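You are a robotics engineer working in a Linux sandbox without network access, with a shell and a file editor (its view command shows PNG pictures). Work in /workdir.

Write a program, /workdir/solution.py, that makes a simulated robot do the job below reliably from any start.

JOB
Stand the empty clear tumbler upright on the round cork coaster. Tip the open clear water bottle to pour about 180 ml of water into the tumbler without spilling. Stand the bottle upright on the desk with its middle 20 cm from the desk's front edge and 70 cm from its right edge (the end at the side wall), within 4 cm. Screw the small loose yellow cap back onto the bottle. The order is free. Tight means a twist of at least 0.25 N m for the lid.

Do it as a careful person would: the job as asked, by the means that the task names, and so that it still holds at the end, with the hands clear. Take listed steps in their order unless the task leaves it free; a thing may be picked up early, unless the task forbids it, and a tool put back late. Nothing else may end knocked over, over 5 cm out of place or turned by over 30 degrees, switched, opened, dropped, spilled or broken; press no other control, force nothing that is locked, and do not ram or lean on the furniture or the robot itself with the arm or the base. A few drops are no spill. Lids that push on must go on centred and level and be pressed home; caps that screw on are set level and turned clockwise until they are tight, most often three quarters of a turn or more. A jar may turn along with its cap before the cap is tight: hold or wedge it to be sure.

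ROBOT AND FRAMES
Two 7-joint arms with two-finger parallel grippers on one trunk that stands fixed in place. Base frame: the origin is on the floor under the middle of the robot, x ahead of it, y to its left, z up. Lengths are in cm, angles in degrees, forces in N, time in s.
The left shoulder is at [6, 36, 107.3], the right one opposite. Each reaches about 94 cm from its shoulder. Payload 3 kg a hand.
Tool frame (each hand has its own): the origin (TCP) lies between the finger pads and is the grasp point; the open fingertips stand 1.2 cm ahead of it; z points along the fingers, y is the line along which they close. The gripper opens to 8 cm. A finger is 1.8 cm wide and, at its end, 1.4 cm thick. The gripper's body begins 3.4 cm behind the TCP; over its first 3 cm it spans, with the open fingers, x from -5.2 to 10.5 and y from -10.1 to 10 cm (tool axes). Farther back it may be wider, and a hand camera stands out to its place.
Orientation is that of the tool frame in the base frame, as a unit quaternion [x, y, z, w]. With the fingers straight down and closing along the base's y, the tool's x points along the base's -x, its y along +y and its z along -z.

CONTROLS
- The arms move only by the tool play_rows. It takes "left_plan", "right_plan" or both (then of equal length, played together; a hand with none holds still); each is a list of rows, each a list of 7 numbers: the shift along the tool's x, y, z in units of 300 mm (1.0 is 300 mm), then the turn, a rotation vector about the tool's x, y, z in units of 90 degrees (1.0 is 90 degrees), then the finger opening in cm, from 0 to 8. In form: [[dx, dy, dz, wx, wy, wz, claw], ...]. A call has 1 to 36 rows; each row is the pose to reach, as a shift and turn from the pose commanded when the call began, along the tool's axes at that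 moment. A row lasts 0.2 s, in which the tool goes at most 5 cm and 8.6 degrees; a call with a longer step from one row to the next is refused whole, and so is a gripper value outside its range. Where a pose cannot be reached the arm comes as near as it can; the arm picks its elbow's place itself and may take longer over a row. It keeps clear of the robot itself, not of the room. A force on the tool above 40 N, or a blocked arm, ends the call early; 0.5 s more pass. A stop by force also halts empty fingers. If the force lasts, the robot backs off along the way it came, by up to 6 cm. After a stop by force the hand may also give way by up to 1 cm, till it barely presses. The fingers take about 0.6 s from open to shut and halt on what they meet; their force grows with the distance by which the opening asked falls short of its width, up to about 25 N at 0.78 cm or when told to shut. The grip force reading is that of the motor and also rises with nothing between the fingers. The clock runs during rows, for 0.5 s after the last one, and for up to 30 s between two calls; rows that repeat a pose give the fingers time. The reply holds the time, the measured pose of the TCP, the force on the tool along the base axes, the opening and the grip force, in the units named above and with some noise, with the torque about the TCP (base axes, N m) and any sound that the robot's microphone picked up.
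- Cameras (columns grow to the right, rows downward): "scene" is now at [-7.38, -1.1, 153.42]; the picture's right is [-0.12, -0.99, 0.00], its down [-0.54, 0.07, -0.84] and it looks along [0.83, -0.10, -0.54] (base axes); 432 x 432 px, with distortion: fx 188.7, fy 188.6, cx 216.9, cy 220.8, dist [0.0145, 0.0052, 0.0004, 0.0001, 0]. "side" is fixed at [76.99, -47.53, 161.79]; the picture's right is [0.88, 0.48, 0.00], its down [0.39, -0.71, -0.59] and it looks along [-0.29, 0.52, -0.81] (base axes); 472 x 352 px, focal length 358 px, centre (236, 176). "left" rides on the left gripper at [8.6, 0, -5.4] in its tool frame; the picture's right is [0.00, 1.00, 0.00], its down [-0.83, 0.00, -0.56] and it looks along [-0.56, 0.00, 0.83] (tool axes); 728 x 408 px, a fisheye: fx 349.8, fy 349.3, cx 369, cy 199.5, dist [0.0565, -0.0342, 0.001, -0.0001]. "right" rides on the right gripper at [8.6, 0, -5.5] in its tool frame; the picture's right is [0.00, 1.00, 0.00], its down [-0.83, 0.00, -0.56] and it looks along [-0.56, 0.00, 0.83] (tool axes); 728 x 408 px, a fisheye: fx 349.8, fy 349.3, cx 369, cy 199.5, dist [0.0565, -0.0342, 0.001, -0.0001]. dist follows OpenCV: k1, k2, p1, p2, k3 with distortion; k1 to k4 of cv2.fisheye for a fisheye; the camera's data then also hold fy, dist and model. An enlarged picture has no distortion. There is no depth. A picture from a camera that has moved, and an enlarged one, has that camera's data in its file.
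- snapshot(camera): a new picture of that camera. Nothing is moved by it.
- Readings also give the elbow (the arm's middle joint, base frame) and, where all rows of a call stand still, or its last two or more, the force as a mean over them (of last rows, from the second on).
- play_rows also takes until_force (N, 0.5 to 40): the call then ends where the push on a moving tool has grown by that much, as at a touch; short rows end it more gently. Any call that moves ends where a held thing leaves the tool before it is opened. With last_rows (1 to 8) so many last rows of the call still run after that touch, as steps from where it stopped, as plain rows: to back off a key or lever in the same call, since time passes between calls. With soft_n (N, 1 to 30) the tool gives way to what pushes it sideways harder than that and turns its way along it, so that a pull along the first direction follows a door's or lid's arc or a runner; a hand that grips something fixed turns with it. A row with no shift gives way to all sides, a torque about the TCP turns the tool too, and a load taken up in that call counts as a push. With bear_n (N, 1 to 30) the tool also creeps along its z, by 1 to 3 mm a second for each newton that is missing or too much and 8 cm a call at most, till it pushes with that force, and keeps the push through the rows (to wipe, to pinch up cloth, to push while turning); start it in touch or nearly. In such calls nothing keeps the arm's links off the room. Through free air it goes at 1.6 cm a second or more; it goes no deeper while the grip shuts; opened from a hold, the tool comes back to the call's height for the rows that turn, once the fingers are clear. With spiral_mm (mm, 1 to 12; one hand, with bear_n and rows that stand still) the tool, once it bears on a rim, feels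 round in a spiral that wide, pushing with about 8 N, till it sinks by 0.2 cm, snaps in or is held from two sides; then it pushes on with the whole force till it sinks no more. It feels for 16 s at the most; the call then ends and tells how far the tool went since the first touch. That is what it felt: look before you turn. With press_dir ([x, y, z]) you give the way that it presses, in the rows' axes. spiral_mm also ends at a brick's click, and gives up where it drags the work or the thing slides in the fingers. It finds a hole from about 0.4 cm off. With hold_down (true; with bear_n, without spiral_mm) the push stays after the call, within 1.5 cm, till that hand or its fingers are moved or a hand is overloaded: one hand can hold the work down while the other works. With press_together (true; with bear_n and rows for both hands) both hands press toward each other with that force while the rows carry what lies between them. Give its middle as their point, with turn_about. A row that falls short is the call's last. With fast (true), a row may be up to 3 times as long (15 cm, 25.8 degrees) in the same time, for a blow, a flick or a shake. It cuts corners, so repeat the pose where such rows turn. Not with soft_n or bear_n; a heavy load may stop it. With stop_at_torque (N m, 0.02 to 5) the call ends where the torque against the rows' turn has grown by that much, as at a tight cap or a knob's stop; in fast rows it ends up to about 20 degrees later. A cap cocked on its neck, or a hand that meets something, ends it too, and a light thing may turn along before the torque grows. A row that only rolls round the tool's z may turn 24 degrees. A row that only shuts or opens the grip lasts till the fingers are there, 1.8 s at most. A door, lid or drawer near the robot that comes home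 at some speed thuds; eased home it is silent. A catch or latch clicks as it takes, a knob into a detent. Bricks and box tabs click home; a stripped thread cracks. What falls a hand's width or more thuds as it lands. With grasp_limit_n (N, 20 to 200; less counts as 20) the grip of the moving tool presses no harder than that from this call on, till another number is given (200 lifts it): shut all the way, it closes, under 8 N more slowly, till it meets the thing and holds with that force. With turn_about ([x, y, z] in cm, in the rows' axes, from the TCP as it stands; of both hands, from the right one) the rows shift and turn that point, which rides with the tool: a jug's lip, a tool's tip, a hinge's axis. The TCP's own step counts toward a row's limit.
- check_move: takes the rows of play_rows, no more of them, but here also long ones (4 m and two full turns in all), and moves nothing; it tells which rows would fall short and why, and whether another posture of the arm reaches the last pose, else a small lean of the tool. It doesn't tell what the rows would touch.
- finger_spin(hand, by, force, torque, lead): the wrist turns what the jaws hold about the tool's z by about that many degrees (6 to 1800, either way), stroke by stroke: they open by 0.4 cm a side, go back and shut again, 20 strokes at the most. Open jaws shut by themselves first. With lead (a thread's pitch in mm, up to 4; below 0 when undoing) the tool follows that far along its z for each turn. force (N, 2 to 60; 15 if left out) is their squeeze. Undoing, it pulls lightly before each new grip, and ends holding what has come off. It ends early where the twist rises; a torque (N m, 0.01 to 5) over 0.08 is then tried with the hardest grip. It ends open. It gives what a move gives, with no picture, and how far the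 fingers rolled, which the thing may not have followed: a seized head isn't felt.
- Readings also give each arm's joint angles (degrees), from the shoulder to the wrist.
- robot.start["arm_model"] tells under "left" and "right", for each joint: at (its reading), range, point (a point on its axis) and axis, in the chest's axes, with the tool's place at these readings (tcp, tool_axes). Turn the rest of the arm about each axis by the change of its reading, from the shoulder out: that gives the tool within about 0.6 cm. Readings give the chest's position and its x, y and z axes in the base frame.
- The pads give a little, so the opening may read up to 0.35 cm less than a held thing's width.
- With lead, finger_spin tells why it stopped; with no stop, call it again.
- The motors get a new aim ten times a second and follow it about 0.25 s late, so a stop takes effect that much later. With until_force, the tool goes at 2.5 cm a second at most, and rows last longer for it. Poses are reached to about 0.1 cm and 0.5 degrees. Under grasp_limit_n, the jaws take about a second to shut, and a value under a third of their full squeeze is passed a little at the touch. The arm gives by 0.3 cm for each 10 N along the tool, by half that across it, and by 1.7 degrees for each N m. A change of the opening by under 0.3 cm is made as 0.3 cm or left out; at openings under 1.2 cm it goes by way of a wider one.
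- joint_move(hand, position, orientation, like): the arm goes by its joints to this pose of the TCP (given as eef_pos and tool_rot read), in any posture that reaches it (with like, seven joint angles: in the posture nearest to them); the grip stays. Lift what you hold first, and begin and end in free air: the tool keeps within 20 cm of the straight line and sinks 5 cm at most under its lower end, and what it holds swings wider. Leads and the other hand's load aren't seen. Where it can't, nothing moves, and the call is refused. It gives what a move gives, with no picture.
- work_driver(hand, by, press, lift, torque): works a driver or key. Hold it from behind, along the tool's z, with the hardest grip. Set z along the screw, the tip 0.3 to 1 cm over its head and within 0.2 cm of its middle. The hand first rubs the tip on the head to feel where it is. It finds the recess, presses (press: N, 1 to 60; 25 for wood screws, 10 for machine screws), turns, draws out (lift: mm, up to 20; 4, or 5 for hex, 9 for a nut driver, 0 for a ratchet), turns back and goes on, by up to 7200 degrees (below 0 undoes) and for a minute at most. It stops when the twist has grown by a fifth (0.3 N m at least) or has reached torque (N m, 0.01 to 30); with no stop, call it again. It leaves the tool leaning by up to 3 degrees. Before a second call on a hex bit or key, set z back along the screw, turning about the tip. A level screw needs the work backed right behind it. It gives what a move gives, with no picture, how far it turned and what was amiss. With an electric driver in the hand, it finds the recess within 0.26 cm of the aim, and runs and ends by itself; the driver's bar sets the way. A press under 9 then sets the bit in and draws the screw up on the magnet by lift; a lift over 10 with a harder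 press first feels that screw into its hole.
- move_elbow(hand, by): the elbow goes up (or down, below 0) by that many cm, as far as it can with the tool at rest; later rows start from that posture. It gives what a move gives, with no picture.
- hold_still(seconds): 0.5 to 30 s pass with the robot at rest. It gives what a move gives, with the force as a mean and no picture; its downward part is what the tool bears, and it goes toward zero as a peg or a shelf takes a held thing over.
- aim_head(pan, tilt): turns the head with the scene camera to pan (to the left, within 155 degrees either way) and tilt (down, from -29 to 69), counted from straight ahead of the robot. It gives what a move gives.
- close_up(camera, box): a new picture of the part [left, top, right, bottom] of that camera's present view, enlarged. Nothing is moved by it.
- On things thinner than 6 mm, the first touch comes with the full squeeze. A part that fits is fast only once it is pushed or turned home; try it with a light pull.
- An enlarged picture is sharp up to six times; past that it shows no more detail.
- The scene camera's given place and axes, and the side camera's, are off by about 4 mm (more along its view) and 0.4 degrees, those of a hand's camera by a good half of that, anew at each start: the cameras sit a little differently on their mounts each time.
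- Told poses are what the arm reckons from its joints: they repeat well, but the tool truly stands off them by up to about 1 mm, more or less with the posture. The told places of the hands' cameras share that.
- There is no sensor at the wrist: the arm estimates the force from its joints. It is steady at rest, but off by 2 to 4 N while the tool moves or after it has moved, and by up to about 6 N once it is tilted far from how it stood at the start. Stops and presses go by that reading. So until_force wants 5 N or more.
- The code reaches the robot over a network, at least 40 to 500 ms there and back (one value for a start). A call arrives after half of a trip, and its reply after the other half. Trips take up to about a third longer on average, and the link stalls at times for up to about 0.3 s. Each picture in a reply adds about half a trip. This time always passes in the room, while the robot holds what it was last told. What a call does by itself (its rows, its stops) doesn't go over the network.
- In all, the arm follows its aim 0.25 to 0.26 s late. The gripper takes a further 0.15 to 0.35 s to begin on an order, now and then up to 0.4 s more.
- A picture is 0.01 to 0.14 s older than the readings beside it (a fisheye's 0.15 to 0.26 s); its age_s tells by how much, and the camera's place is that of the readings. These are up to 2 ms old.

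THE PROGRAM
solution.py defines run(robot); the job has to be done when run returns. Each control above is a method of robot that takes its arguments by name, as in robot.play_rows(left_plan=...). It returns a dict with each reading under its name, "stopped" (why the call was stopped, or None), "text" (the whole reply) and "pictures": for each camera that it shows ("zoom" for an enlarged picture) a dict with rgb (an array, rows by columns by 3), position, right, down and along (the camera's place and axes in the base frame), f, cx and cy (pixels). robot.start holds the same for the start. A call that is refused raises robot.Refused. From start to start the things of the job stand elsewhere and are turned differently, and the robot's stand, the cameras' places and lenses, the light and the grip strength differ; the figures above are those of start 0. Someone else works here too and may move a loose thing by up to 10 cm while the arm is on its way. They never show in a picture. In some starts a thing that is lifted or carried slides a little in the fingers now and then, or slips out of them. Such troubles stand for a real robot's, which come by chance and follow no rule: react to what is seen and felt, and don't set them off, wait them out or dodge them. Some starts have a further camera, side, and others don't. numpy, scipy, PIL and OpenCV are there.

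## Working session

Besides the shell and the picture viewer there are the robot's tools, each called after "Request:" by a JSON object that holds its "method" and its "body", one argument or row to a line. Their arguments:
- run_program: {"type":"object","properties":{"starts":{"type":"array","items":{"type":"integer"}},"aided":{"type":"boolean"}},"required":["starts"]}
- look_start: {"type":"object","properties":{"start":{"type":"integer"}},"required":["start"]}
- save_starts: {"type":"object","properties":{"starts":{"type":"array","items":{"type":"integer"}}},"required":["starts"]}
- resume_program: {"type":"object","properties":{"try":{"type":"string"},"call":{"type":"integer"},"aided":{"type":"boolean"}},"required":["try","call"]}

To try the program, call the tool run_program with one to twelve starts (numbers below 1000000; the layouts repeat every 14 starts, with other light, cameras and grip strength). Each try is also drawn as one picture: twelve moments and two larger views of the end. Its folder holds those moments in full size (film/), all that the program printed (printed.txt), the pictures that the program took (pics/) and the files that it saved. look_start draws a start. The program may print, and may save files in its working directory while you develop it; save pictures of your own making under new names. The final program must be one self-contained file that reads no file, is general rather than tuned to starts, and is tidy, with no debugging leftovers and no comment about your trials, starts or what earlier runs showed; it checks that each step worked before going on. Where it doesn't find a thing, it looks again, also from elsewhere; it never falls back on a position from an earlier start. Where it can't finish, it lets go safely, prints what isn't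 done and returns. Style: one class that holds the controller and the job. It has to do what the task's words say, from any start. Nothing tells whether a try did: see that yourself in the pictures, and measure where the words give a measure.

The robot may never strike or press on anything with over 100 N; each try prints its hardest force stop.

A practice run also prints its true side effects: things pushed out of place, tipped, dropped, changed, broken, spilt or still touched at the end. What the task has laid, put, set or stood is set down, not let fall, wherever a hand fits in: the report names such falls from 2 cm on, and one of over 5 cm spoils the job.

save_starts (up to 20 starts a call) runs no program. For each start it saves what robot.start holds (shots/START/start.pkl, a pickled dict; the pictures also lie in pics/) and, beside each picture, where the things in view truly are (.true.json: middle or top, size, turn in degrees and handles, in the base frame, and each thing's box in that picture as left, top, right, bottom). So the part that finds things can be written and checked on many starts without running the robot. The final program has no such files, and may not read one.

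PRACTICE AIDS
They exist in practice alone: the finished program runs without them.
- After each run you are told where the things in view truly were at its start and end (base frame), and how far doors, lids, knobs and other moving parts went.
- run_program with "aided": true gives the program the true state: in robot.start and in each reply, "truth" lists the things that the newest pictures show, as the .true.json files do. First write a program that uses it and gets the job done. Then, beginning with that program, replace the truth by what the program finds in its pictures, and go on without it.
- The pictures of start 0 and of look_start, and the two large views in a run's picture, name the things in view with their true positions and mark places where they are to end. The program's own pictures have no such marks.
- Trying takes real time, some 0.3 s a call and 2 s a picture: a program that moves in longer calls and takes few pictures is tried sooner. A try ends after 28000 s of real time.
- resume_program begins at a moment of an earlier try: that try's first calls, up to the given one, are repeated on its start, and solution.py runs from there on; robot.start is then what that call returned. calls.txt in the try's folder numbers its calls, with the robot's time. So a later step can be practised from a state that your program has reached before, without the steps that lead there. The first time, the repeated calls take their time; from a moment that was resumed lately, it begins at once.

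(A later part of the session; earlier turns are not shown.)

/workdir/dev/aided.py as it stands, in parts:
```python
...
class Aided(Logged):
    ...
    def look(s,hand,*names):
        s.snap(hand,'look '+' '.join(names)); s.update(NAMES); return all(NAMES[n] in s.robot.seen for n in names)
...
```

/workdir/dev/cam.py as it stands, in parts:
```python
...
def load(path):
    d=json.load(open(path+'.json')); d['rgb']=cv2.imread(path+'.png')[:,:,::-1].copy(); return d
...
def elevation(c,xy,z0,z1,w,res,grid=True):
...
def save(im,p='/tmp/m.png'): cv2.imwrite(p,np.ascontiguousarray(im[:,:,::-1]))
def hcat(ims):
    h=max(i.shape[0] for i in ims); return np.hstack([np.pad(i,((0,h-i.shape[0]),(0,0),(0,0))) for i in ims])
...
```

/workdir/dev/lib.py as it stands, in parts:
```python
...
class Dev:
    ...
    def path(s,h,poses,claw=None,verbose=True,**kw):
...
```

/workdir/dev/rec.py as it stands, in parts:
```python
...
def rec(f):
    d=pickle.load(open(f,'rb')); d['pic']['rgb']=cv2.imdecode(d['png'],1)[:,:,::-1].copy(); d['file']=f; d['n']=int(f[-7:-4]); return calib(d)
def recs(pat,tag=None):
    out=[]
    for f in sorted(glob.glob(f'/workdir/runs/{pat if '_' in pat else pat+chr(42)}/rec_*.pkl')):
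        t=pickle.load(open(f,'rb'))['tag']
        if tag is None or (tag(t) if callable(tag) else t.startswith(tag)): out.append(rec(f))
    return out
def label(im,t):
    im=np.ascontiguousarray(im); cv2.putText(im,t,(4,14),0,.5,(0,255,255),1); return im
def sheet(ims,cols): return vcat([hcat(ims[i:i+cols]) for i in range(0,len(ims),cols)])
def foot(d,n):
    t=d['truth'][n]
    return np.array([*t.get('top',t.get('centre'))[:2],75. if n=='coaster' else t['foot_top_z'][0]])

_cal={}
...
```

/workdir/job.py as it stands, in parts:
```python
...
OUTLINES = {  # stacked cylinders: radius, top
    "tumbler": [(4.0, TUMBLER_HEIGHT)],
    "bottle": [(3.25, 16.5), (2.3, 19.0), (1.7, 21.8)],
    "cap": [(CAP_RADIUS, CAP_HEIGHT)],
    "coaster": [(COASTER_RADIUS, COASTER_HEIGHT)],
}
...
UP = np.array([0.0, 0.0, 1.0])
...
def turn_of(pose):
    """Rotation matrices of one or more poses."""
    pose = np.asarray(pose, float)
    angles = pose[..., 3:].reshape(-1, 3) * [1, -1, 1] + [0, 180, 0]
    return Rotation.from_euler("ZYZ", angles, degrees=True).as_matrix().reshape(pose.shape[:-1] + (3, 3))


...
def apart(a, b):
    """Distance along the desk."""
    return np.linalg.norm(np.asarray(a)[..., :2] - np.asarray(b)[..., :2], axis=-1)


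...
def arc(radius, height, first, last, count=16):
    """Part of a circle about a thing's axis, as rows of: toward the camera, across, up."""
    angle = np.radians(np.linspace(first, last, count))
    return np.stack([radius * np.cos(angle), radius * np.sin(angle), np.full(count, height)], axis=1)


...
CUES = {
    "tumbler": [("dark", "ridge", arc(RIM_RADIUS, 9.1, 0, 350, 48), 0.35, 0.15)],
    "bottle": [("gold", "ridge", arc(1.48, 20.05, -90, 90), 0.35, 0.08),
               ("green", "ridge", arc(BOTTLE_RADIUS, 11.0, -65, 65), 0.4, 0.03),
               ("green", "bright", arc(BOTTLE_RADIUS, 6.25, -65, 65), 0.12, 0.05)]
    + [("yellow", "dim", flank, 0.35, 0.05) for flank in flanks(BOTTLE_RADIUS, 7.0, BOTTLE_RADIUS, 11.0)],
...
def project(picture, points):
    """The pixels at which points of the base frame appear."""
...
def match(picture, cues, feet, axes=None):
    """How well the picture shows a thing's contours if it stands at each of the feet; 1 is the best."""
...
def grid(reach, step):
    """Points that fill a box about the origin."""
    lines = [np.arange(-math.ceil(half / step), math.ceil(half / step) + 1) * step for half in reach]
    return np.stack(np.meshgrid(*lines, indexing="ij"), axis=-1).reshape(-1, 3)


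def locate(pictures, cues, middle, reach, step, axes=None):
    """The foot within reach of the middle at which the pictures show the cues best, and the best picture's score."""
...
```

View /tmp/m.png

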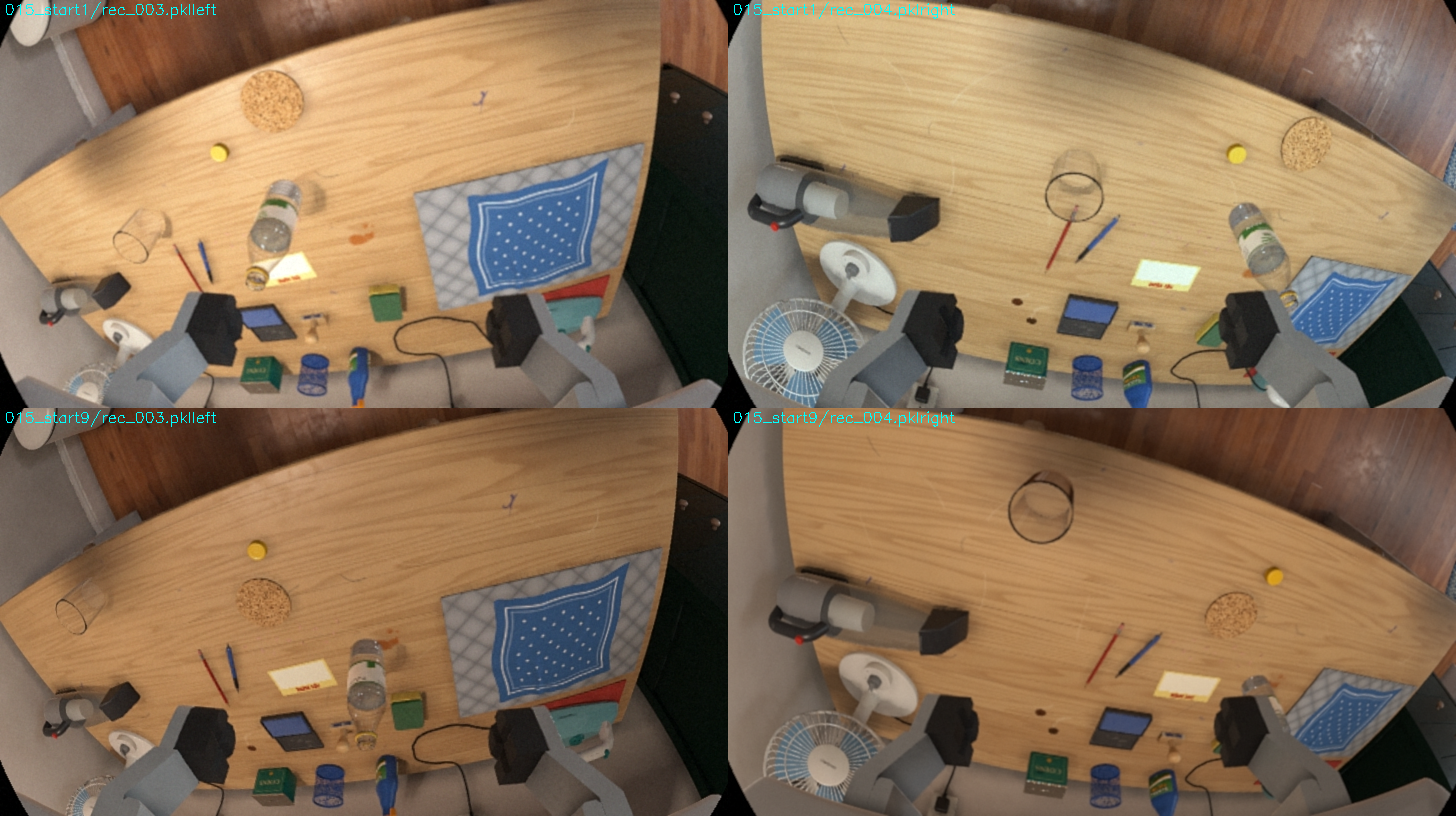

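```bash
cd /workdir; ls runs/015_start1/pics | head -8; grep -h moved runs/01[45]_*/printed.txt | head -20; cat > dev/evallook.py <<'EOF'
import sys,os; os.environ['OMP_NUM_THREADS']='1'; sys.path.insert(0,'/workdir/dev')
from rec import *
import job,time
from job import *
from multiprocessing import Pool
cv2.setNumThreads(1)
def files(pats):
    out=[]
    for pat in pats:
        for f in sorted(glob.glob(f'/workdir/runs/{pat}/rec_*.pkl')):
            t=pickle.load(open(f,'rb'))
            if t['tag'].startswith(('look','survey')) and not ('015_start1/' in f and int(f[-7:-4])>143): out.append(f)
    return out
def one(f):
    d=rec(f); out=[]
    for n in ('tumbler','bottle','cap','coaster'):
        if not d['truth'][n]: continue
        ft=foot(d,n); cues=CUES[n]; key=n
        capped=d['truth']['cap'] and foot(d,'cap')[2]>90
        if n=='cap' and capped: continue
        if any(l and l[0]==n for l in d['load'].values()) and n not in d['place']: continue
        if n=='bottle' and capped: key='closed bottle'; cues=CUES[key]
        if n=='tumbler' and EXTRA: cues=cues+CUES['tumbler wall']
        p=d['pic']; px=project(p,ft+UP*OUTLINES[n][-1][1]/2)
        b,s=locate([p],cues,ft+[.13,.21,0],(12,12,0),.5); b2,s2=locate([p],cues,ft+[.13,.21,0],(1,1,0),.25)
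        out.append((key,f[14:],d['camera'],d['tag'],np.linalg.norm(p['position']-ft),px,(b-ft)[:2],s,(b2-ft)[:2],s2))
    return out
EXTRA=len(sys.argv)>2
if __name__=='__main__':
    t=time.time()
    with Pool(2) as Q: R=sum(Q.map(one,files(sys.argv[1].split(','))),[])
    pickle.dump(R,open('/tmp/look.pkl','wb')); print(len(R),time.time()-t)
    for key in ('tumbler','bottle','closed bottle','cap','coaster'):
        rs=[r for r in R if r[0]==key]; named=[r for r in rs if key.split()[-1] in r[3]]
        print('==',key,'named scores',np.sort([r[7] for r in named]),'errs',np.sort([np.linalg.norm(r[6]) for r in named]))
        good=[r for r in rs if np.linalg.norm(r[6])<1.5]; bad=[r for r in rs if np.linalg.norm(r[6])>=1.5]
        print('  all good',len(good),np.percentile([r[7] for r in good],[5,25,50,75]),'bad',len(bad),np.sort([r[7] for r in bad])[::-1][:10])
        for r in sorted(bad,key=lambda r:-r[7])[:3]+[r for r in named if np.linalg.norm(r[6])>.35]: print('    ',r[1],r[2],r[3],f'{r[4]:.0f}',r[5].round(),r[6],f'{r[7]:.2f}',r[8],f'{r[9]:.2f}')
EOF
python dev/evallook.py '014_start0,015_*'
```

```text
000_left.json
000_left.png
000_right.json
000_right.png
000_scene.json
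000_scene.png
000_side.json
000_side.png
[23] t=38 moved cap [67.2  8.  75. ] -> [75.5 -5.3 75. ] 0
[43] t=68 moved cap [75.5 -5.3 75. ] -> [ 78.7 -12.7  75. ] 0
[80] t=128 moved tumbler [76.85  1.36 75.6 ] -> [76.3  1.5 75.6] 0
[40] t=66 w=111 moved tumbler [63.76 13.69 75.6 ] -> [63.7 14.2 75.6] 0
[143] t=260 w=765 moved bottle [ 78.11 -13.93  75.  ] -> [ 78.  -15.2  87.9] 1
[148] t=265 w=778 moved bottle [ 78.  -15.2  87.9] -> [ 70.5 -33.3  74.1] 90
[7] t=12 w=16 moved cap [64.  8. 75.] -> [64.   9.6 75. ] 0
[40] t=82 w=125 moved tumbler [62.8  0.3 75.6] -> [62.1 -0.4 75.6] 0
[142] t=309 w=903 moved bottle [73.  -8.9 75. ] -> [72.8 -6.4 75. ] 0
[21] t=39 w=70 moved cap [ 77.1 -36.   75. ] -> [ 76.3 -35.5  75. ] 0
[39] t=66 w=116 moved tumbler [84.7 -4.4 75.6] -> [84.7 -4.9 75.6] 0
[23] t=39 w=58 moved cap [69.   9.6 75. ] -> [ 77.  -11.7  75. ] 0
[45] t=75 w=120 moved tumbler [ 66.3 -29.2  75. ] -> [ 67.1 -35.4  75. ] 0
[174] t=321 w=888 moved bottle [63.9 14.  75. ] -> [62.7 14.1 75. ] 0
480 18.424041509628296
== tumbler named scores [0.15 0.15 0.17 0.19 0.19 0.19 0.21 0.27 0.33 0.37 0.38 0.42 0.5  0.54 0.56 0.57 0.57 0.62 0.64 0.64 0.7  0.71 0.72] errs [0.02 0.04 0.04 0.06 0.06 0.06 0.06 0.07 0.08 0.11 0.11 0.16 0.2  0.2  0.23 0.23 0.23 0.24 0.24 2.23 7.56 7.59 7.95]
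  all good 84 [0.19 0.36 0.47 0.57] bad 37 [0.23 0.19 0.17 0.16 0.16 0.15 0.15 0.14 0.12 0.11]
     015_start2/rec_048.pkl left look bottle 32 [466. 135.] [-3.31 12.21] 0.23 [ 0.97 -0.98] 0.11
     014_start0/rec_094.pkl right look tumbler 27 [373. 150.] [-1.56 -1.6 ] 0.19 [0.35 0.65] 0.09
     015_start9/rec_101.pkl right look tumbler 27 [370. 158.] [ 4.13 -6.79] 0.17 [ 0.29 -0.13] 0.09
     014_start0/rec_094.pkl right look tumbler 27 [373. 150.] [-1.56 -1.6 ] 0.19 [0.35 0.65] 0.09
     015_start2/rec_053.pkl right look tumbler 27 [371. 156.] [ 5.44 -5.29] 0.15 [0.1  0.08] 0.13
     015_start2/rec_075.pkl right look tumbler 27 [371. 153.] [ 5.63 -5.04] 0.15 [0.19 0.3 ] 0.10
     015_start9/rec_101.pkl right look tumbler 27 [370. 158.] [ 4.13 -6.79] 0.17 [ 0.29 -0.13] 0.09
== bottle named scores [0.27 0.36 0.37 0.39 0.4  0.42 0.43 0.5  0.55 0.55 0.56 0.61 0.62 0.64] errs [0.14 0.18 0.26 0.3  0.36 0.39 0.43 0.47 0.49 0.52 0.56 0.92 0.96 1.01]
  all good 63 [0.22 0.36 0.41 0.46] bad 38 [0.2  0.2  0.2  0.19 0.18 0.16 0.15 0.14 0.14 0.14]
     015_start9/rec_045.pkl right look tumbler 70 [710. 307.] [-6.37  1.84] 0.20 [ 1.57 -1.2 ] 0.13
     015_start9/rec_051.pkl right look tumbler 72 [749. 343.] [11.44  3.02] 0.20 [1.07 0.96] 0.02
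     015_start2/rec_024.pkl right look tumbler 45 [489. 353.] [-0.43 -8.66] 0.20 [ 0.44 -0.16] 0.17
     014_start0/rec_087.pkl left look bottle 34 [369. 255.] [ 0.32 -0.29] 0.56 [ 0.32 -0.29] 0.56
     014_start0/rec_089.pkl left look bottle 21 [368. 139.] [ 0.32 -0.35] 0.36 [ 0.35 -0.35] 0.36
     015_start1/rec_047.pkl left look bottle 35 [368. 258.] [ 0.13 -0.48] 0.50 [ 0.13 -0.48] 0.50
     015_start1/rec_049.pkl left look bottle 21 [366. 145.] [ 0.13 -0.91] 0.27 [ 0.13 -0.88] 0.27
     015_start13/rec_047.pkl left look bottle 35 [369. 256.] [ 0.32 -0.16] 0.61 [ 0.29 -0.16] 0.61
     015_start13/rec_049.pkl left look bottle 21 [371. 141.] [ 0.25 -0.29] 0.43 [ 0.25 -0.29] 0.43
     015_start2/rec_046.pkl left look bottle 34 [369. 265.] [ 0.38 -0.41] 0.55 [ 0.38 -0.45] 0.55
     015_start2/rec_048.pkl left look bottle 21 [368. 151.] [ 0.69 -0.66] 0.39 [ 0.69 -0.7 ] 0.40
     015_start2/rec_068.pkl left look bottle 34 [366. 264.] [ 0.32 -0.41] 0.55 [ 0.32 -0.41] 0.55
     015_start2/rec_070.pkl left look bottle 21 [366. 149.] [ 0.63 -0.79] 0.40 [ 0.66 -0.76] 0.40
== closed bottle named scores [0.62 0.66 0.66 0.67 0.68 0.69 0.7  0.72 0.73 0.73 0.73 0.74 0.74 0.75 0.75] errs [0.12 0.12 0.18 0.19 0.19 0.21 0.21 0.25 0.25 0.25 0.31 0.32 0.37 0.43 0.43]
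  all good 23 [0.56 0.6  0.67 0.73] bad 0 []
     015_start2/rec_162.pkl right look bottle 38 [370.  36.] [-0.37  0.02] 0.73 [-0.37  0.02] 0.73
     015_start9/rec_174.pkl right look bottle 39 [384.  38.] [-0.12 -0.41] 0.74 [-0.09 -0.41] 0.74
     015_start9/rec_188.pkl right look bottle 39 [370.  41.] [-0.12 -0.41] 0.75 [-0.09 -0.45] 0.75
== cap named scores [0.14 0.62 0.7  0.71 0.72 0.72 0.72 0.72 0.73 0.73 0.73 0.73 0.74 0.74 0.74 0.75 0.75 0.75 0.75 0.75 0.75 0.76 0.76 0.76 0.76 0.77 0.77 0.77 0.77] errs [0.02 0.02 0.04 0.04 0.04 0.04 0.06 0.06 0.06 0.07 0.07 0.07 0.07 0.1  0.1  0.12 0.13 0.13 0.16 0.16 0.2  0.2  0.2  0.24 0.24 0.25 0.3  0.32 9.27]
  all good 70 [0.42 0.66 0.69 0.74] bad 34 [0.68 0.68 0.67 0.62 0.52 0.48 0.32 0.18 0.17 0.16]
     014_start0/rec_040.pkl right survey 58 [456. 178.] [ 3.   -7.48] 0.68 [0.41 1.49] 0.05
     014_start0/rec_039.pkl left survey 67 [204. 192.] [ 3.13 -7.67] 0.68 [-1.15  1.05] 0.03
     015_start1/rec_047.pkl left look bottle 71 [408. 135.] [-0.06 -2.04] 0.67 [ 0.   -1.23] 0.59
     014_start0/rec_023.pkl right look cap 19 [116. -94.] [3.   8.77] 0.14 [-1.31 -1.23] 0.00
== coaster named scores [0.4  0.46 0.46 0.47 0.47 0.52 0.54 0.55 0.57 0.58] errs [0.29 0.32 0.33 0.38 0.42 0.44 0.45 0.49 0.54 0.83]
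  all good 110 [0.37 0.52 0.59 0.65] bad 21 [0.51 0.48 0.45 0.38 0.36 0.34 0.3  0.3  0.3  0.28]
     015_start1/rec_049.pkl left look bottle 25 [634. 344.] [-1.56 -0.79] 0.51 [-0.99 -0.82] 0.49
     015_start2/rec_070.pkl left look bottle 34 [464. 179.] [-0.5  -1.67] 0.48 [ 0.07 -1.2 ] 0.47
     015_start1/rec_047.pkl left look bottle 36 [543. 364.] [-12.18  -3.85] 0.45 [ 0.79 -0.91] 0.20
     015_start1/rec_033.pkl right look coaster 17 [288. 171.] [-0.18  0.34] 0.46 [-0.15  0.34] 0.46
     015_start13/rec_033.pkl right look coaster 17 [299. 173.] [-0.43 -0.1 ] 0.47 [-0.43 -0.1 ] 0.47
     015_start13/rec_040.pkl right look tumbler coaster 29 [325.  97.] [-0.06 -0.54] 0.55 [-0.06 -0.57] 0.55
     015_start2/rec_033.pkl right look coaster 17 [450. 148.] [-0.81  0.21] 0.46 [-0.81  0.21] 0.46
     015_start2/rec_039.pkl right look tumbler coaster 27 [425.  56.] [-0.43 -0.23] 0.40 [-0.46 -0.23] 0.40
     015_start9/rec_058.pkl right look coaster 17 [445. 145.] [-0.18 -0.42] 0.54 [-0.21 -0.48] 0.54
     015_start9/rec_065.pkl right look tumbler coaster 28 [419.  59.] [ 0.   -0.42] 0.47 [-0.03 -0.45] 0.47
```

```bash
cd /workdir; python dev/evallook.py '014_start0,015_*' x | head -12; cat > /tmp/b.py <<'EOF'
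import sys; sys.path.insert(0,'/workdir/dev')
from rec import *
from job import *
R=[d for run in ('014_start0','015_start1','015_start13','015_start2','015_start9') for d in recs(run,'look bottle') if d['camera']=='left']
H=np.arange(-.6,.61,.05)
for name,(ch,kind,cont,br,cl) in zip(('collar','top','low'),CUES['bottle'][:3]):
    S=np.array([match(d['pic'],[(ch,kind,cont,br,cl)],foot(d,'bottle')+H[:,None]*UP) for d in R])
    print(name,H[S.argmax(1)],S.max(1))
ims=[elevation(d['pic'],foot(d,'bottle')[:2]+(d['pic']['position'][:2]-foot(d,'bottle')[:2])/apart(d['pic']['position'],foot(d,'bottle'))*3.2,74,97,5,.035) for d in R[:6]]
save(hcat(ims))
EOF
python /tmp/b.py
```

```text
480 13.63957166671753
== tumbler named scores [0.1  0.12 0.15 0.16 0.16 0.19 0.2  0.21 0.28 0.29 0.3  0.35 0.36 0.37 0.42 0.44 0.45 0.46 0.47 0.47 0.49 0.51 0.53] errs [0.02 0.04 0.04 0.06 0.07 0.07 0.07 0.08 0.1  0.13 0.13 0.16 0.2  0.2  0.23 0.23 0.25 0.27 0.28 0.29 0.33 2.29 4.32]
  all good 84 [0.13 0.2  0.31 0.39] bad 37 [0.16 0.15 0.12 0.1  0.09 0.07 0.07 0.06 0.06 0.06]
     014_start0/rec_094.pkl right look tumbler 27 [373. 150.] [-1.75 -1.48] 0.16 [0.54 0.58] 0.14
     015_start2/rec_048.pkl left look bottle 32 [466. 135.] [-3.31 12.21] 0.15 [ 0.97 -1.07] 0.11
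     015_start2/rec_075.pkl right look tumbler 27 [371. 153.] [-2.87 -3.23] 0.12 [0.16 0.3 ] 0.12
     014_start0/rec_094.pkl right look tumbler 27 [373. 150.] [-1.75 -1.48] 0.16 [0.54 0.58] 0.14
     015_start2/rec_075.pkl right look tumbler 27 [371. 153.] [-2.87 -3.23] 0.12 [0.16 0.3 ] 0.12
== bottle named scores [0.27 0.36 0.37 0.39 0.4  0.42 0.43 0.5  0.55 0.55 0.56 0.61 0.62 0.64] errs [0.14 0.18 0.26 0.3  0.36 0.39 0.43 0.47 0.49 0.52 0.56 0.92 0.96 1.01]
  all good 63 [0.22 0.36 0.41 0.46] bad 38 [0.2  0.2  0.2  0.19 0.18 0.16 0.15 0.14 0.14 0.14]
     015_start9/rec_045.pkl right look tumbler 70 [710. 307.] [-6.37  1.84] 0.20 [ 1.57 -1.2 ] 0.13
     015_start9/rec_051.pkl right look tumbler 72 [749. 343.] [11.44  3.02] 0.20 [1.07 0.96] 0.02
collar [ 0.4  -0.6   0.45 -0.6   0.2  -0.6   0.4  -0.6   0.4  -0.6   0.15 -0.6   0.2  -0.6 ] [0.7  0.   0.67 0.   0.8  0.   0.55 0.   0.56 0.   0.81 0.   0.79 0.  ]
top [0.5  0.5  0.6  0.55 0.45 0.35 0.5  0.6  0.25 0.6  0.25 0.35 0.2  0.35] [0.27 0.58 0.1  0.4  0.33 0.56 0.07 0.51 0.07 0.25 0.4  0.74 0.4  0.59]
low [0.55 0.5  0.6  0.45 0.4  0.25 0.6  0.6  0.6  0.6  0.15 0.2  0.2  0.2 ] [0.56 0.71 0.39 0.49 0.59 0.72 0.57 0.63 0.61 0.64 0.6  0.75 0.61 0.71]
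```

View /tmp/m.png

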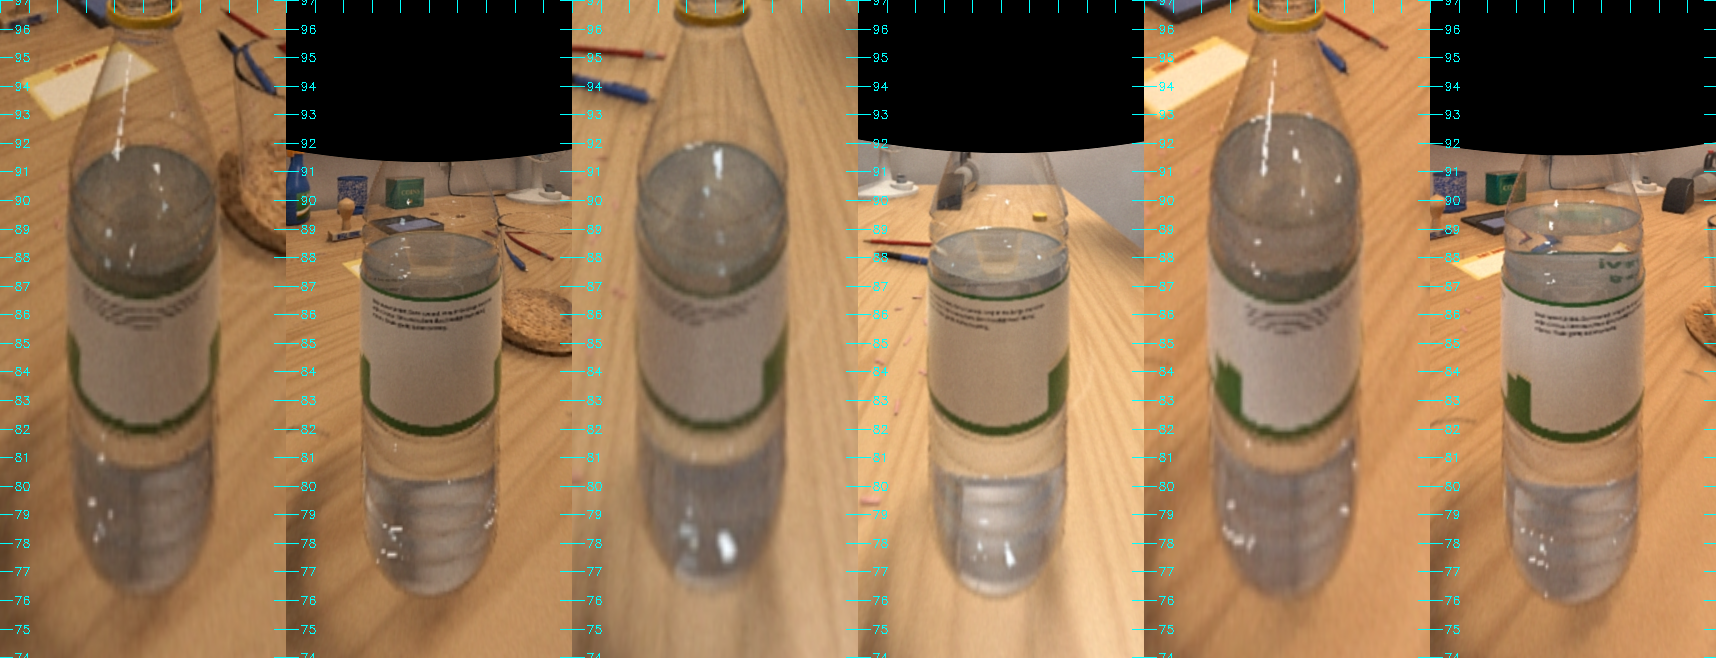

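```bash
cd /workdir; cat > /tmp/b.py <<'EOF'
import sys; sys.path.insert(0,'/workdir/dev')
from rec import *
import rec as rc
from job import *
for run in ('014_start0','015_start1','015_start13','015_start2','015_start9'):
    R=recs(run,'survey')[:2]; print(run,{k[1]:v for k,v in rc._cal.items() if k[0]==int(run.split('start')[1])})
    for d in R:
        print('   ',d['camera'],end=' ')
        for n in ('cap','tumbler','bottle','coaster'):
            if d['truth'][n]:
                b,s=locate([d['pic']],CUES[n],foot(d,n),(2,2,0),.25); print(n,(b-foot(d,n))[:2],round(float(s),2),end=' ')
        print()
    d=[d for d in recs(run,'look bottle') if d['camera']=='left'][0]
    h='left'; Rm=Rotation.from_quat(d['state'][h+'_tool_rot']).as_matrix() if h+'_tool_rot' in d['state'] else turn_of(d['pose'][h])
    f,s=locate([d['pic']],CUES['pads'],d['pose'][h][:3],(.9,.9,.9),.08,Rm.T); print('    pads in side pose',Rm.T@(d['pose'][h][:3]-f),s, d['truth']['bottle'])
EOF
python /tmp/b.py
```

```text
014_start0 {'left': array([-0.08, -0.03,  0.  ]), 'right': array([-0.21, -0.2 , -0.12])}
    left cap [ 0.   -0.06] 0.63 tumbler [ 0.   -0.06] 0.51 bottle [-0.22  0.09] 0.37 coaster [-0.16  0.06] 0.66 
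    right cap [-0.12  0.06] 0.68 tumbler [-0.38 -0.03] 0.51 bottle [0.   0.09] 0.41 coaster [-0.38 -0.22] 0.63 
    pads in side pose [-0.27 -0.08 -0.23] 0.5049537 {'name': 'water bottle', 'centre': [71.5, 17.8, 85.6], 'size': [6.4, 6.4, 21.3], 'yaw': -5.0, 'tilt': 0, 'foot_top_z': [75.0, 96.3]}
015_start1 {'left': array([0.23, 0.13, 0.07]), 'right': array([-0.4 ,  0.26,  0.22])}
    left cap [-0.19  0.16] 0.59 tumbler [-0.25  0.41] 0.34 bottle [-0.34  0.16] 0.44 coaster [-0.19  0.31] 0.65 
    right cap [ 0.19 -0.44] 0.68 tumbler [ 0.09 -0.34] 0.62 bottle [ 0.06 -0.5 ] 0.38 coaster [ 0.19 -0.75] 0.6 
    pads in side pose [-0.26  0.11 -0.24] 0.44282484 {'name': 'water bottle', 'centre': [80.1, 9.4, 85.6], 'size': [6.4, 6.4, 21.3], 'yaw': -75.0, 'tilt': 0, 'foot_top_z': [75.0, 96.3]}
015_start13 {'left': array([ 0.1 , -0.1 , -0.16]), 'right': array([-0.23, -0.16, -0.01])}
    left tumbler [-0.22  0.  ] 0.51 bottle [-0.25  0.09] 0.41 coaster [-0.22  0.25] 0.66 
    right tumbler [-0.03 -0.03] 0.67 bottle [0.06 0.25] 0.45 coaster [-0.12 -0.06] 0.58 
    pads in side pose [-0.14 -0.06 -0.17] 0.47468376 {'name': 'water bottle', 'centre': [65.3, 19.6, 85.6], 'size': [6.4, 6.4, 21.3], 'yaw': 4.0, 'tilt': 0, 'foot_top_z': [75.0, 96.3]}
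015_start2 {'left': array([0.09, 0.08, 0.59]), 'right': array([ 0.02, -0.22,  0.12])}
    left tumbler [-0.16  0.09] 0.52 bottle [-0.19  0.06] 0.47 coaster [-0.19  0.28] 0.6 
    right tumbler [-0.19 -0.09] 0.61 bottle [-0.16  0.  ] 0.39 coaster [-0.34 -0.22] 0.59 
    pads in side pose [-0.29 -0.04 -0.31] 0.463589 {'name': 'water bottle', 'centre': [77.4, 10.4, 85.6], 'size': [6.4, 6.4, 21.3], 'yaw': -93.0, 'tilt': 0, 'foot_top_z': [75.0, 96.3]}
015_start9 {'left': array([-0.15,  0.25,  0.46]), 'right': array([ 0.44,  0.08, -0.49])}
    left cap [-0.22 -0.31] 0.65 tumbler [-0.38 -0.47] 0.37 bottle [-0.34 -0.22] 0.45 coaster [-0.31 -0.09] 0.64 
    right cap [ 0.16 -0.16] 0.7 tumbler [-0.22 -0.19] 0.58 bottle [ 0.62 -2.44] 0.15 coaster [-0.03 -0.38] 0.65 
    pads in side pose [-0.14  0.11 -0.18] 0.507027 {'name': 'water bottle', 'centre': [94.0, 20.8, 85.6], 'size': [6.4, 6.4, 21.3], 'yaw': 61.0, 'tilt': 0, 'foot_top_z': [75.0, 96.3]}
```

```bash
cd /workdir; cat > /tmp/b.py <<'EOF'
import sys; sys.path.insert(0,'/workdir/dev')
from rec import *
import rec as rc
from job import *
for run in ('014_start0','015_start1','015_start2','015_start9'):
    print(run)
    for f in sorted(glob.glob(f'/workdir/runs/{run}/rec_*.pkl'))[:22]:
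        d=pickle.load(open(f,'rb'))
        if d['camera']!='left': continue
        p=d['pic']; p['rgb']=cv2.imdecode(d['png'],1)[:,:,::-1].copy(); R=turn_of(d['pose']['left']); t=d['pose']['left'][:3]
        A=np.array([p['right'],p['down'],p['along']])
        fo,s=locate([p],CUES['pads'],t,(.9,.9,.9),.08,R.T)
        print('  ',d['tag'],R.T@(p['position']-t),np.degrees(A[2]@R-[-np.sin(np.radians(34)),0,np.cos(np.radians(34))]),'pads in cam',A@(fo-p['position']),round(float(s),2),list(d['state'])[:6])
EOF
python /tmp/b.py
```

```text
014_start0
   survey [ 8.5  -0.02 -5.63] [-0.17  0.01 -0.11] pads in cam [0.07 3.78 9.44] 0.51 ['stopped', 'taken']
   survey [ 8.5  -0.07 -5.65] [-0.2   0.08 -0.13] pads in cam [0.08 3.78 9.43] 0.51 ['stopped', 'taken']
   survey [ 8.5  -0.07 -5.64] [-0.2   0.07 -0.13] pads in cam [0.08 3.78 9.43] 0.51 ['stopped', 'taken']
   look  [ 8.52 -0.09 -5.64] [-0.21  0.08 -0.14] pads in cam [0.07 3.78 9.44] 0.51 ['stopped', 'taken']
   look  [ 8.51 -0.08 -5.63] [-0.2   0.09 -0.14] pads in cam [0.08 3.78 9.43] 0.51 ['stopped', 'taken']
   look bottle [ 8.77  0.07 -5.45] [-0.17 -0.12 -0.11] pads in cam [0.07 3.77 9.43] 0.5 ['stopped', 'taken']
015_start1
   survey [ 8.55  0.06 -5.7 ] [-0.23 -0.03 -0.16] pads in cam [-0.18  4.06  9.58] 0.48 ['stopped', 'taken']
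   look  [ 8.56  0.04 -5.68] [-0.22  0.   -0.15] pads in cam [-0.17  4.06  9.59] 0.48 ['stopped', 'taken']
   look  [ 8.55  0.05 -5.68] [-0.22  0.01 -0.15] pads in cam [-0.18  4.06  9.59] 0.48 ['stopped', 'taken']
   look bottle [ 8.79 -0.08 -5.44] [-0.32  0.16 -0.22] pads in cam [-0.17  4.06  9.58] 0.44 ['stopped', 'taken']
   look bottle [ 8.77 -0.05 -5.49] [-0.3   0.18 -0.2 ] pads in cam [-0.17  4.07  9.57] 0.44 ['stopped', 'taken']
015_start2
   survey [ 8.56 -0.07 -5.62] [-0.28  0.17 -0.19] pads in cam [0.01 4.25 9.05] 0.49 ['stopped', 'taken']
   look  [ 8.54 -0.1  -5.65] [-0.3   0.23 -0.2 ] pads in cam [0.02 4.26 9.05] 0.49 ['stopped', 'taken']
   look  [ 8.52 -0.1  -5.65] [-0.29  0.23 -0.2 ] pads in cam [0.02 4.25 9.05] 0.49 ['stopped', 'taken']
   look bottle [ 8.78  0.   -5.41] [ 0.05 -0.13  0.03] pads in cam [0.   4.25 9.05] 0.46 ['stopped', 'taken']
   look bottle [ 8.81 -0.04 -5.29] [-0.24  0.04 -0.16] pads in cam [0.01 4.25 9.05] 0.49 ['stopped', 'taken']
   survey [ 8.83  0.06 -5.42] [-0.13 -0.39 -0.09] pads in cam [-0.01  4.28  9.07] 0.46 ['stopped', 'taken']
   look bottle [ 8.73  0.06 -5.41] [0.05 0.17 0.03] pads in cam [0.01 4.27 9.07] 0.47 ['stopped', 'taken']
   look bottle [ 8.8   0.09 -5.38] [-0.37 -0.23 -0.25] pads in cam [-0.    4.27  9.08] 0.49 ['stopped', 'taken']
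015_start9
   survey [ 8.61  0.04 -5.68] [ 0.05 -0.2   0.04] pads in cam [-0.26  4.1   9.06] 0.5 ['stopped', 'taken']
   survey [ 8.62  0.01 -5.71] [ 0.05 -0.17  0.03] pads in cam [-0.25  4.1   9.06] 0.5 ['stopped', 'taken']
   look  [ 8.63  0.01 -5.71] [ 0.05 -0.18  0.03] pads in cam [-0.26  4.1   9.06] 0.5 ['stopped', 'taken']
   look  [ 8.62  0.01 -5.71] [ 0.05 -0.17  0.03] pads in cam [-0.25  4.1   9.06] 0.5 ['stopped', 'taken']
   look bottle [ 8.75 -0.05 -5.49] [-0.06 -0.3  -0.04] pads in cam [-0.26  4.09  9.06] 0.51 ['stopped', 'taken']
   look bottle [ 8.76 -0.06 -5.55] [ 0.02 -0.06  0.01] pads in cam [-0.25  4.1   9.06] 0.5 ['stopped', 'taken']
   survey [ 8.76  0.18 -5.67] [-0.11 -0.39 -0.08] pads in cam [-0.27  4.11  9.09] 0.46 ['stopped', 'taken']
```

```bash
cd /workdir
cat > /tmp/b.py <<'EOF'
import sys; sys.path.insert(0,'/workdir/dev')
from rec import *
from job import *
ims=[]
for tag in ('pour 0','pour 55'):
  for run in ('014_start0','015_start1','015_start13','015_start2','015_start9'):
    d=recs(run,tag)[0]; ims.append(label(cv2.resize(d['pic']['rgb'],(400,400),interpolation=cv2.INTER_AREA),run+tag))
save(sheet(ims,5))
EOF
python /tmp/b.py
```

```text
(no output)
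```

View /tmp/m.png

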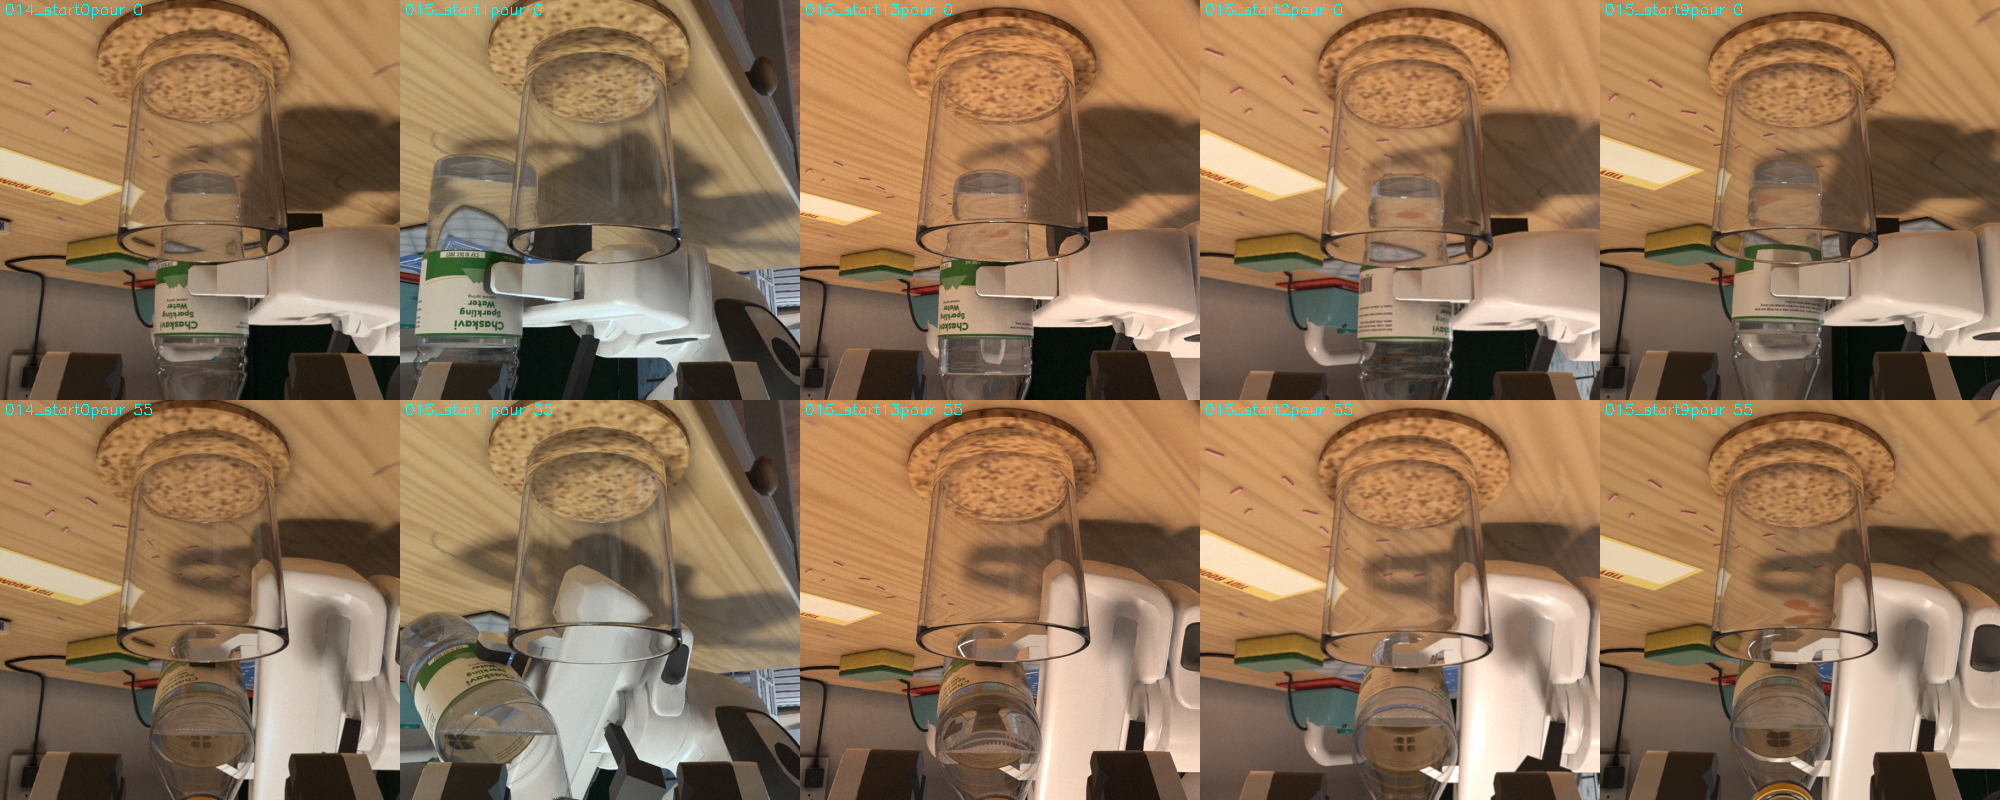

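```bash
cd /workdir; cat > /tmp/b.py <<'EOF'
import sys; sys.path.insert(0,'/workdir/dev')
from rec import *
from job import *
runs=('014_start0','015_start1','015_start13','015_start2','015_start9')
D=[d for run in runs for d in recs(run,lambda t:t in('pour 0','pour 55','pour 72','pour 86','pour back'))]
def ev(name,cues):
    o=[]
    for d in D:
        f=foot(d,'tumbler'); G=f+grid((5,5,0),.15); s=match(d['pic'],cues,G); near=apart(G,f)<1.5
        o.append((s[near].max(),s[~near].max(),apart(G[near][s[near].argmax()],f)))
    o=np.array(o); print(name,'true',np.sort(o[:,0])[[0,1,2,len(o)//2]],'false',np.sort(o[:,1])[[-1,-2,len(o)//2]],'min gap',(o[:,0]-o[:,1]).min().round(2),'err',np.sort(o[:,2])[[len(o)//2,-2,-1]])
wall=CUES['tumbler wall']
ev('wall',wall)
for br in (.15,.25,.35):
  for z in (9.0,9.1):
    rim=[("dark","ridge",arc(3.87,z,-90,90,24),br,.15)]
    ev(f'rim {br} {z}',rim); ev(f'rim+wall',rim+wall)
EOF
python /tmp/b.py; python - <<'EOF'
import sys; sys.path.insert(0,'/workdir/dev')
from rec import *
from job import *
ims=[]
for run in ('014_start0','015_start1','015_start13','015_start2','015_start9'):
    R=recs(run,'lip'); 
    if R: ims.append(label(R[0]['pic']['rgb'],run))
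save(sheet(ims[:4],2))
EOF
```

```text
wall true [0.14 0.15 0.16 0.33] false [0.44 0.41 0.33] min gap -0.16 err [0.96 1.42 1.42]
rim 0.15 9.0 true [0.13 0.21 0.22 0.3 ] false [0.23 0.19 0.15] min gap 0.04 err [0.87 1.29 1.29]
rim+wall true [0.11 0.12 0.16 0.22] false [0.19 0.18 0.1 ] min gap 0.01 err [0.96 1.17 1.17]
rim 0.15 9.1 true [0.14 0.23 0.28 0.35] false [0.25 0.2  0.16] min gap 0.06 err [0.47 0.85 0.96]
rim+wall true [0.16 0.18 0.19 0.28] false [0.15 0.14 0.11] min gap 0.05 err [0.47 0.85 0.85]
rim 0.25 9.0 true [0.23 0.31 0.31 0.43] false [0.32 0.29 0.2 ] min gap -0.02 err [0.64 1.17 1.21]
rim+wall true [0.23 0.23 0.25 0.32] false [0.26 0.19 0.12] min gap 0.02 err [0.75 1.14 1.14]
rim 0.25 9.1 true [0.27 0.32 0.38 0.49] false [0.35 0.3  0.22] min gap 0.05 err [0.34 0.64 0.87]
rim+wall true [0.26 0.28 0.28 0.32] false [0.21 0.19 0.14] min gap 0.09 err [0.42 0.85 0.96]
rim 0.35 9.0 true [0.28 0.35 0.35 0.49] false [0.4  0.35 0.25] min gap -0.05 err [0.75 1.17 1.21]
rim+wall true [0.27 0.29 0.3  0.34] false [0.25 0.23 0.14] min gap 0.07 err [0.75 1.14 1.14]
rim 0.35 9.1 true [0.34 0.4  0.42 0.58] false [0.42 0.37 0.26] min gap 0.02 err [0.42 0.85 0.96]
rim+wall true [0.3  0.32 0.32 0.37] false [0.23 0.22 0.15] min gap 0.12 err [0.47 0.85 0.85]
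```

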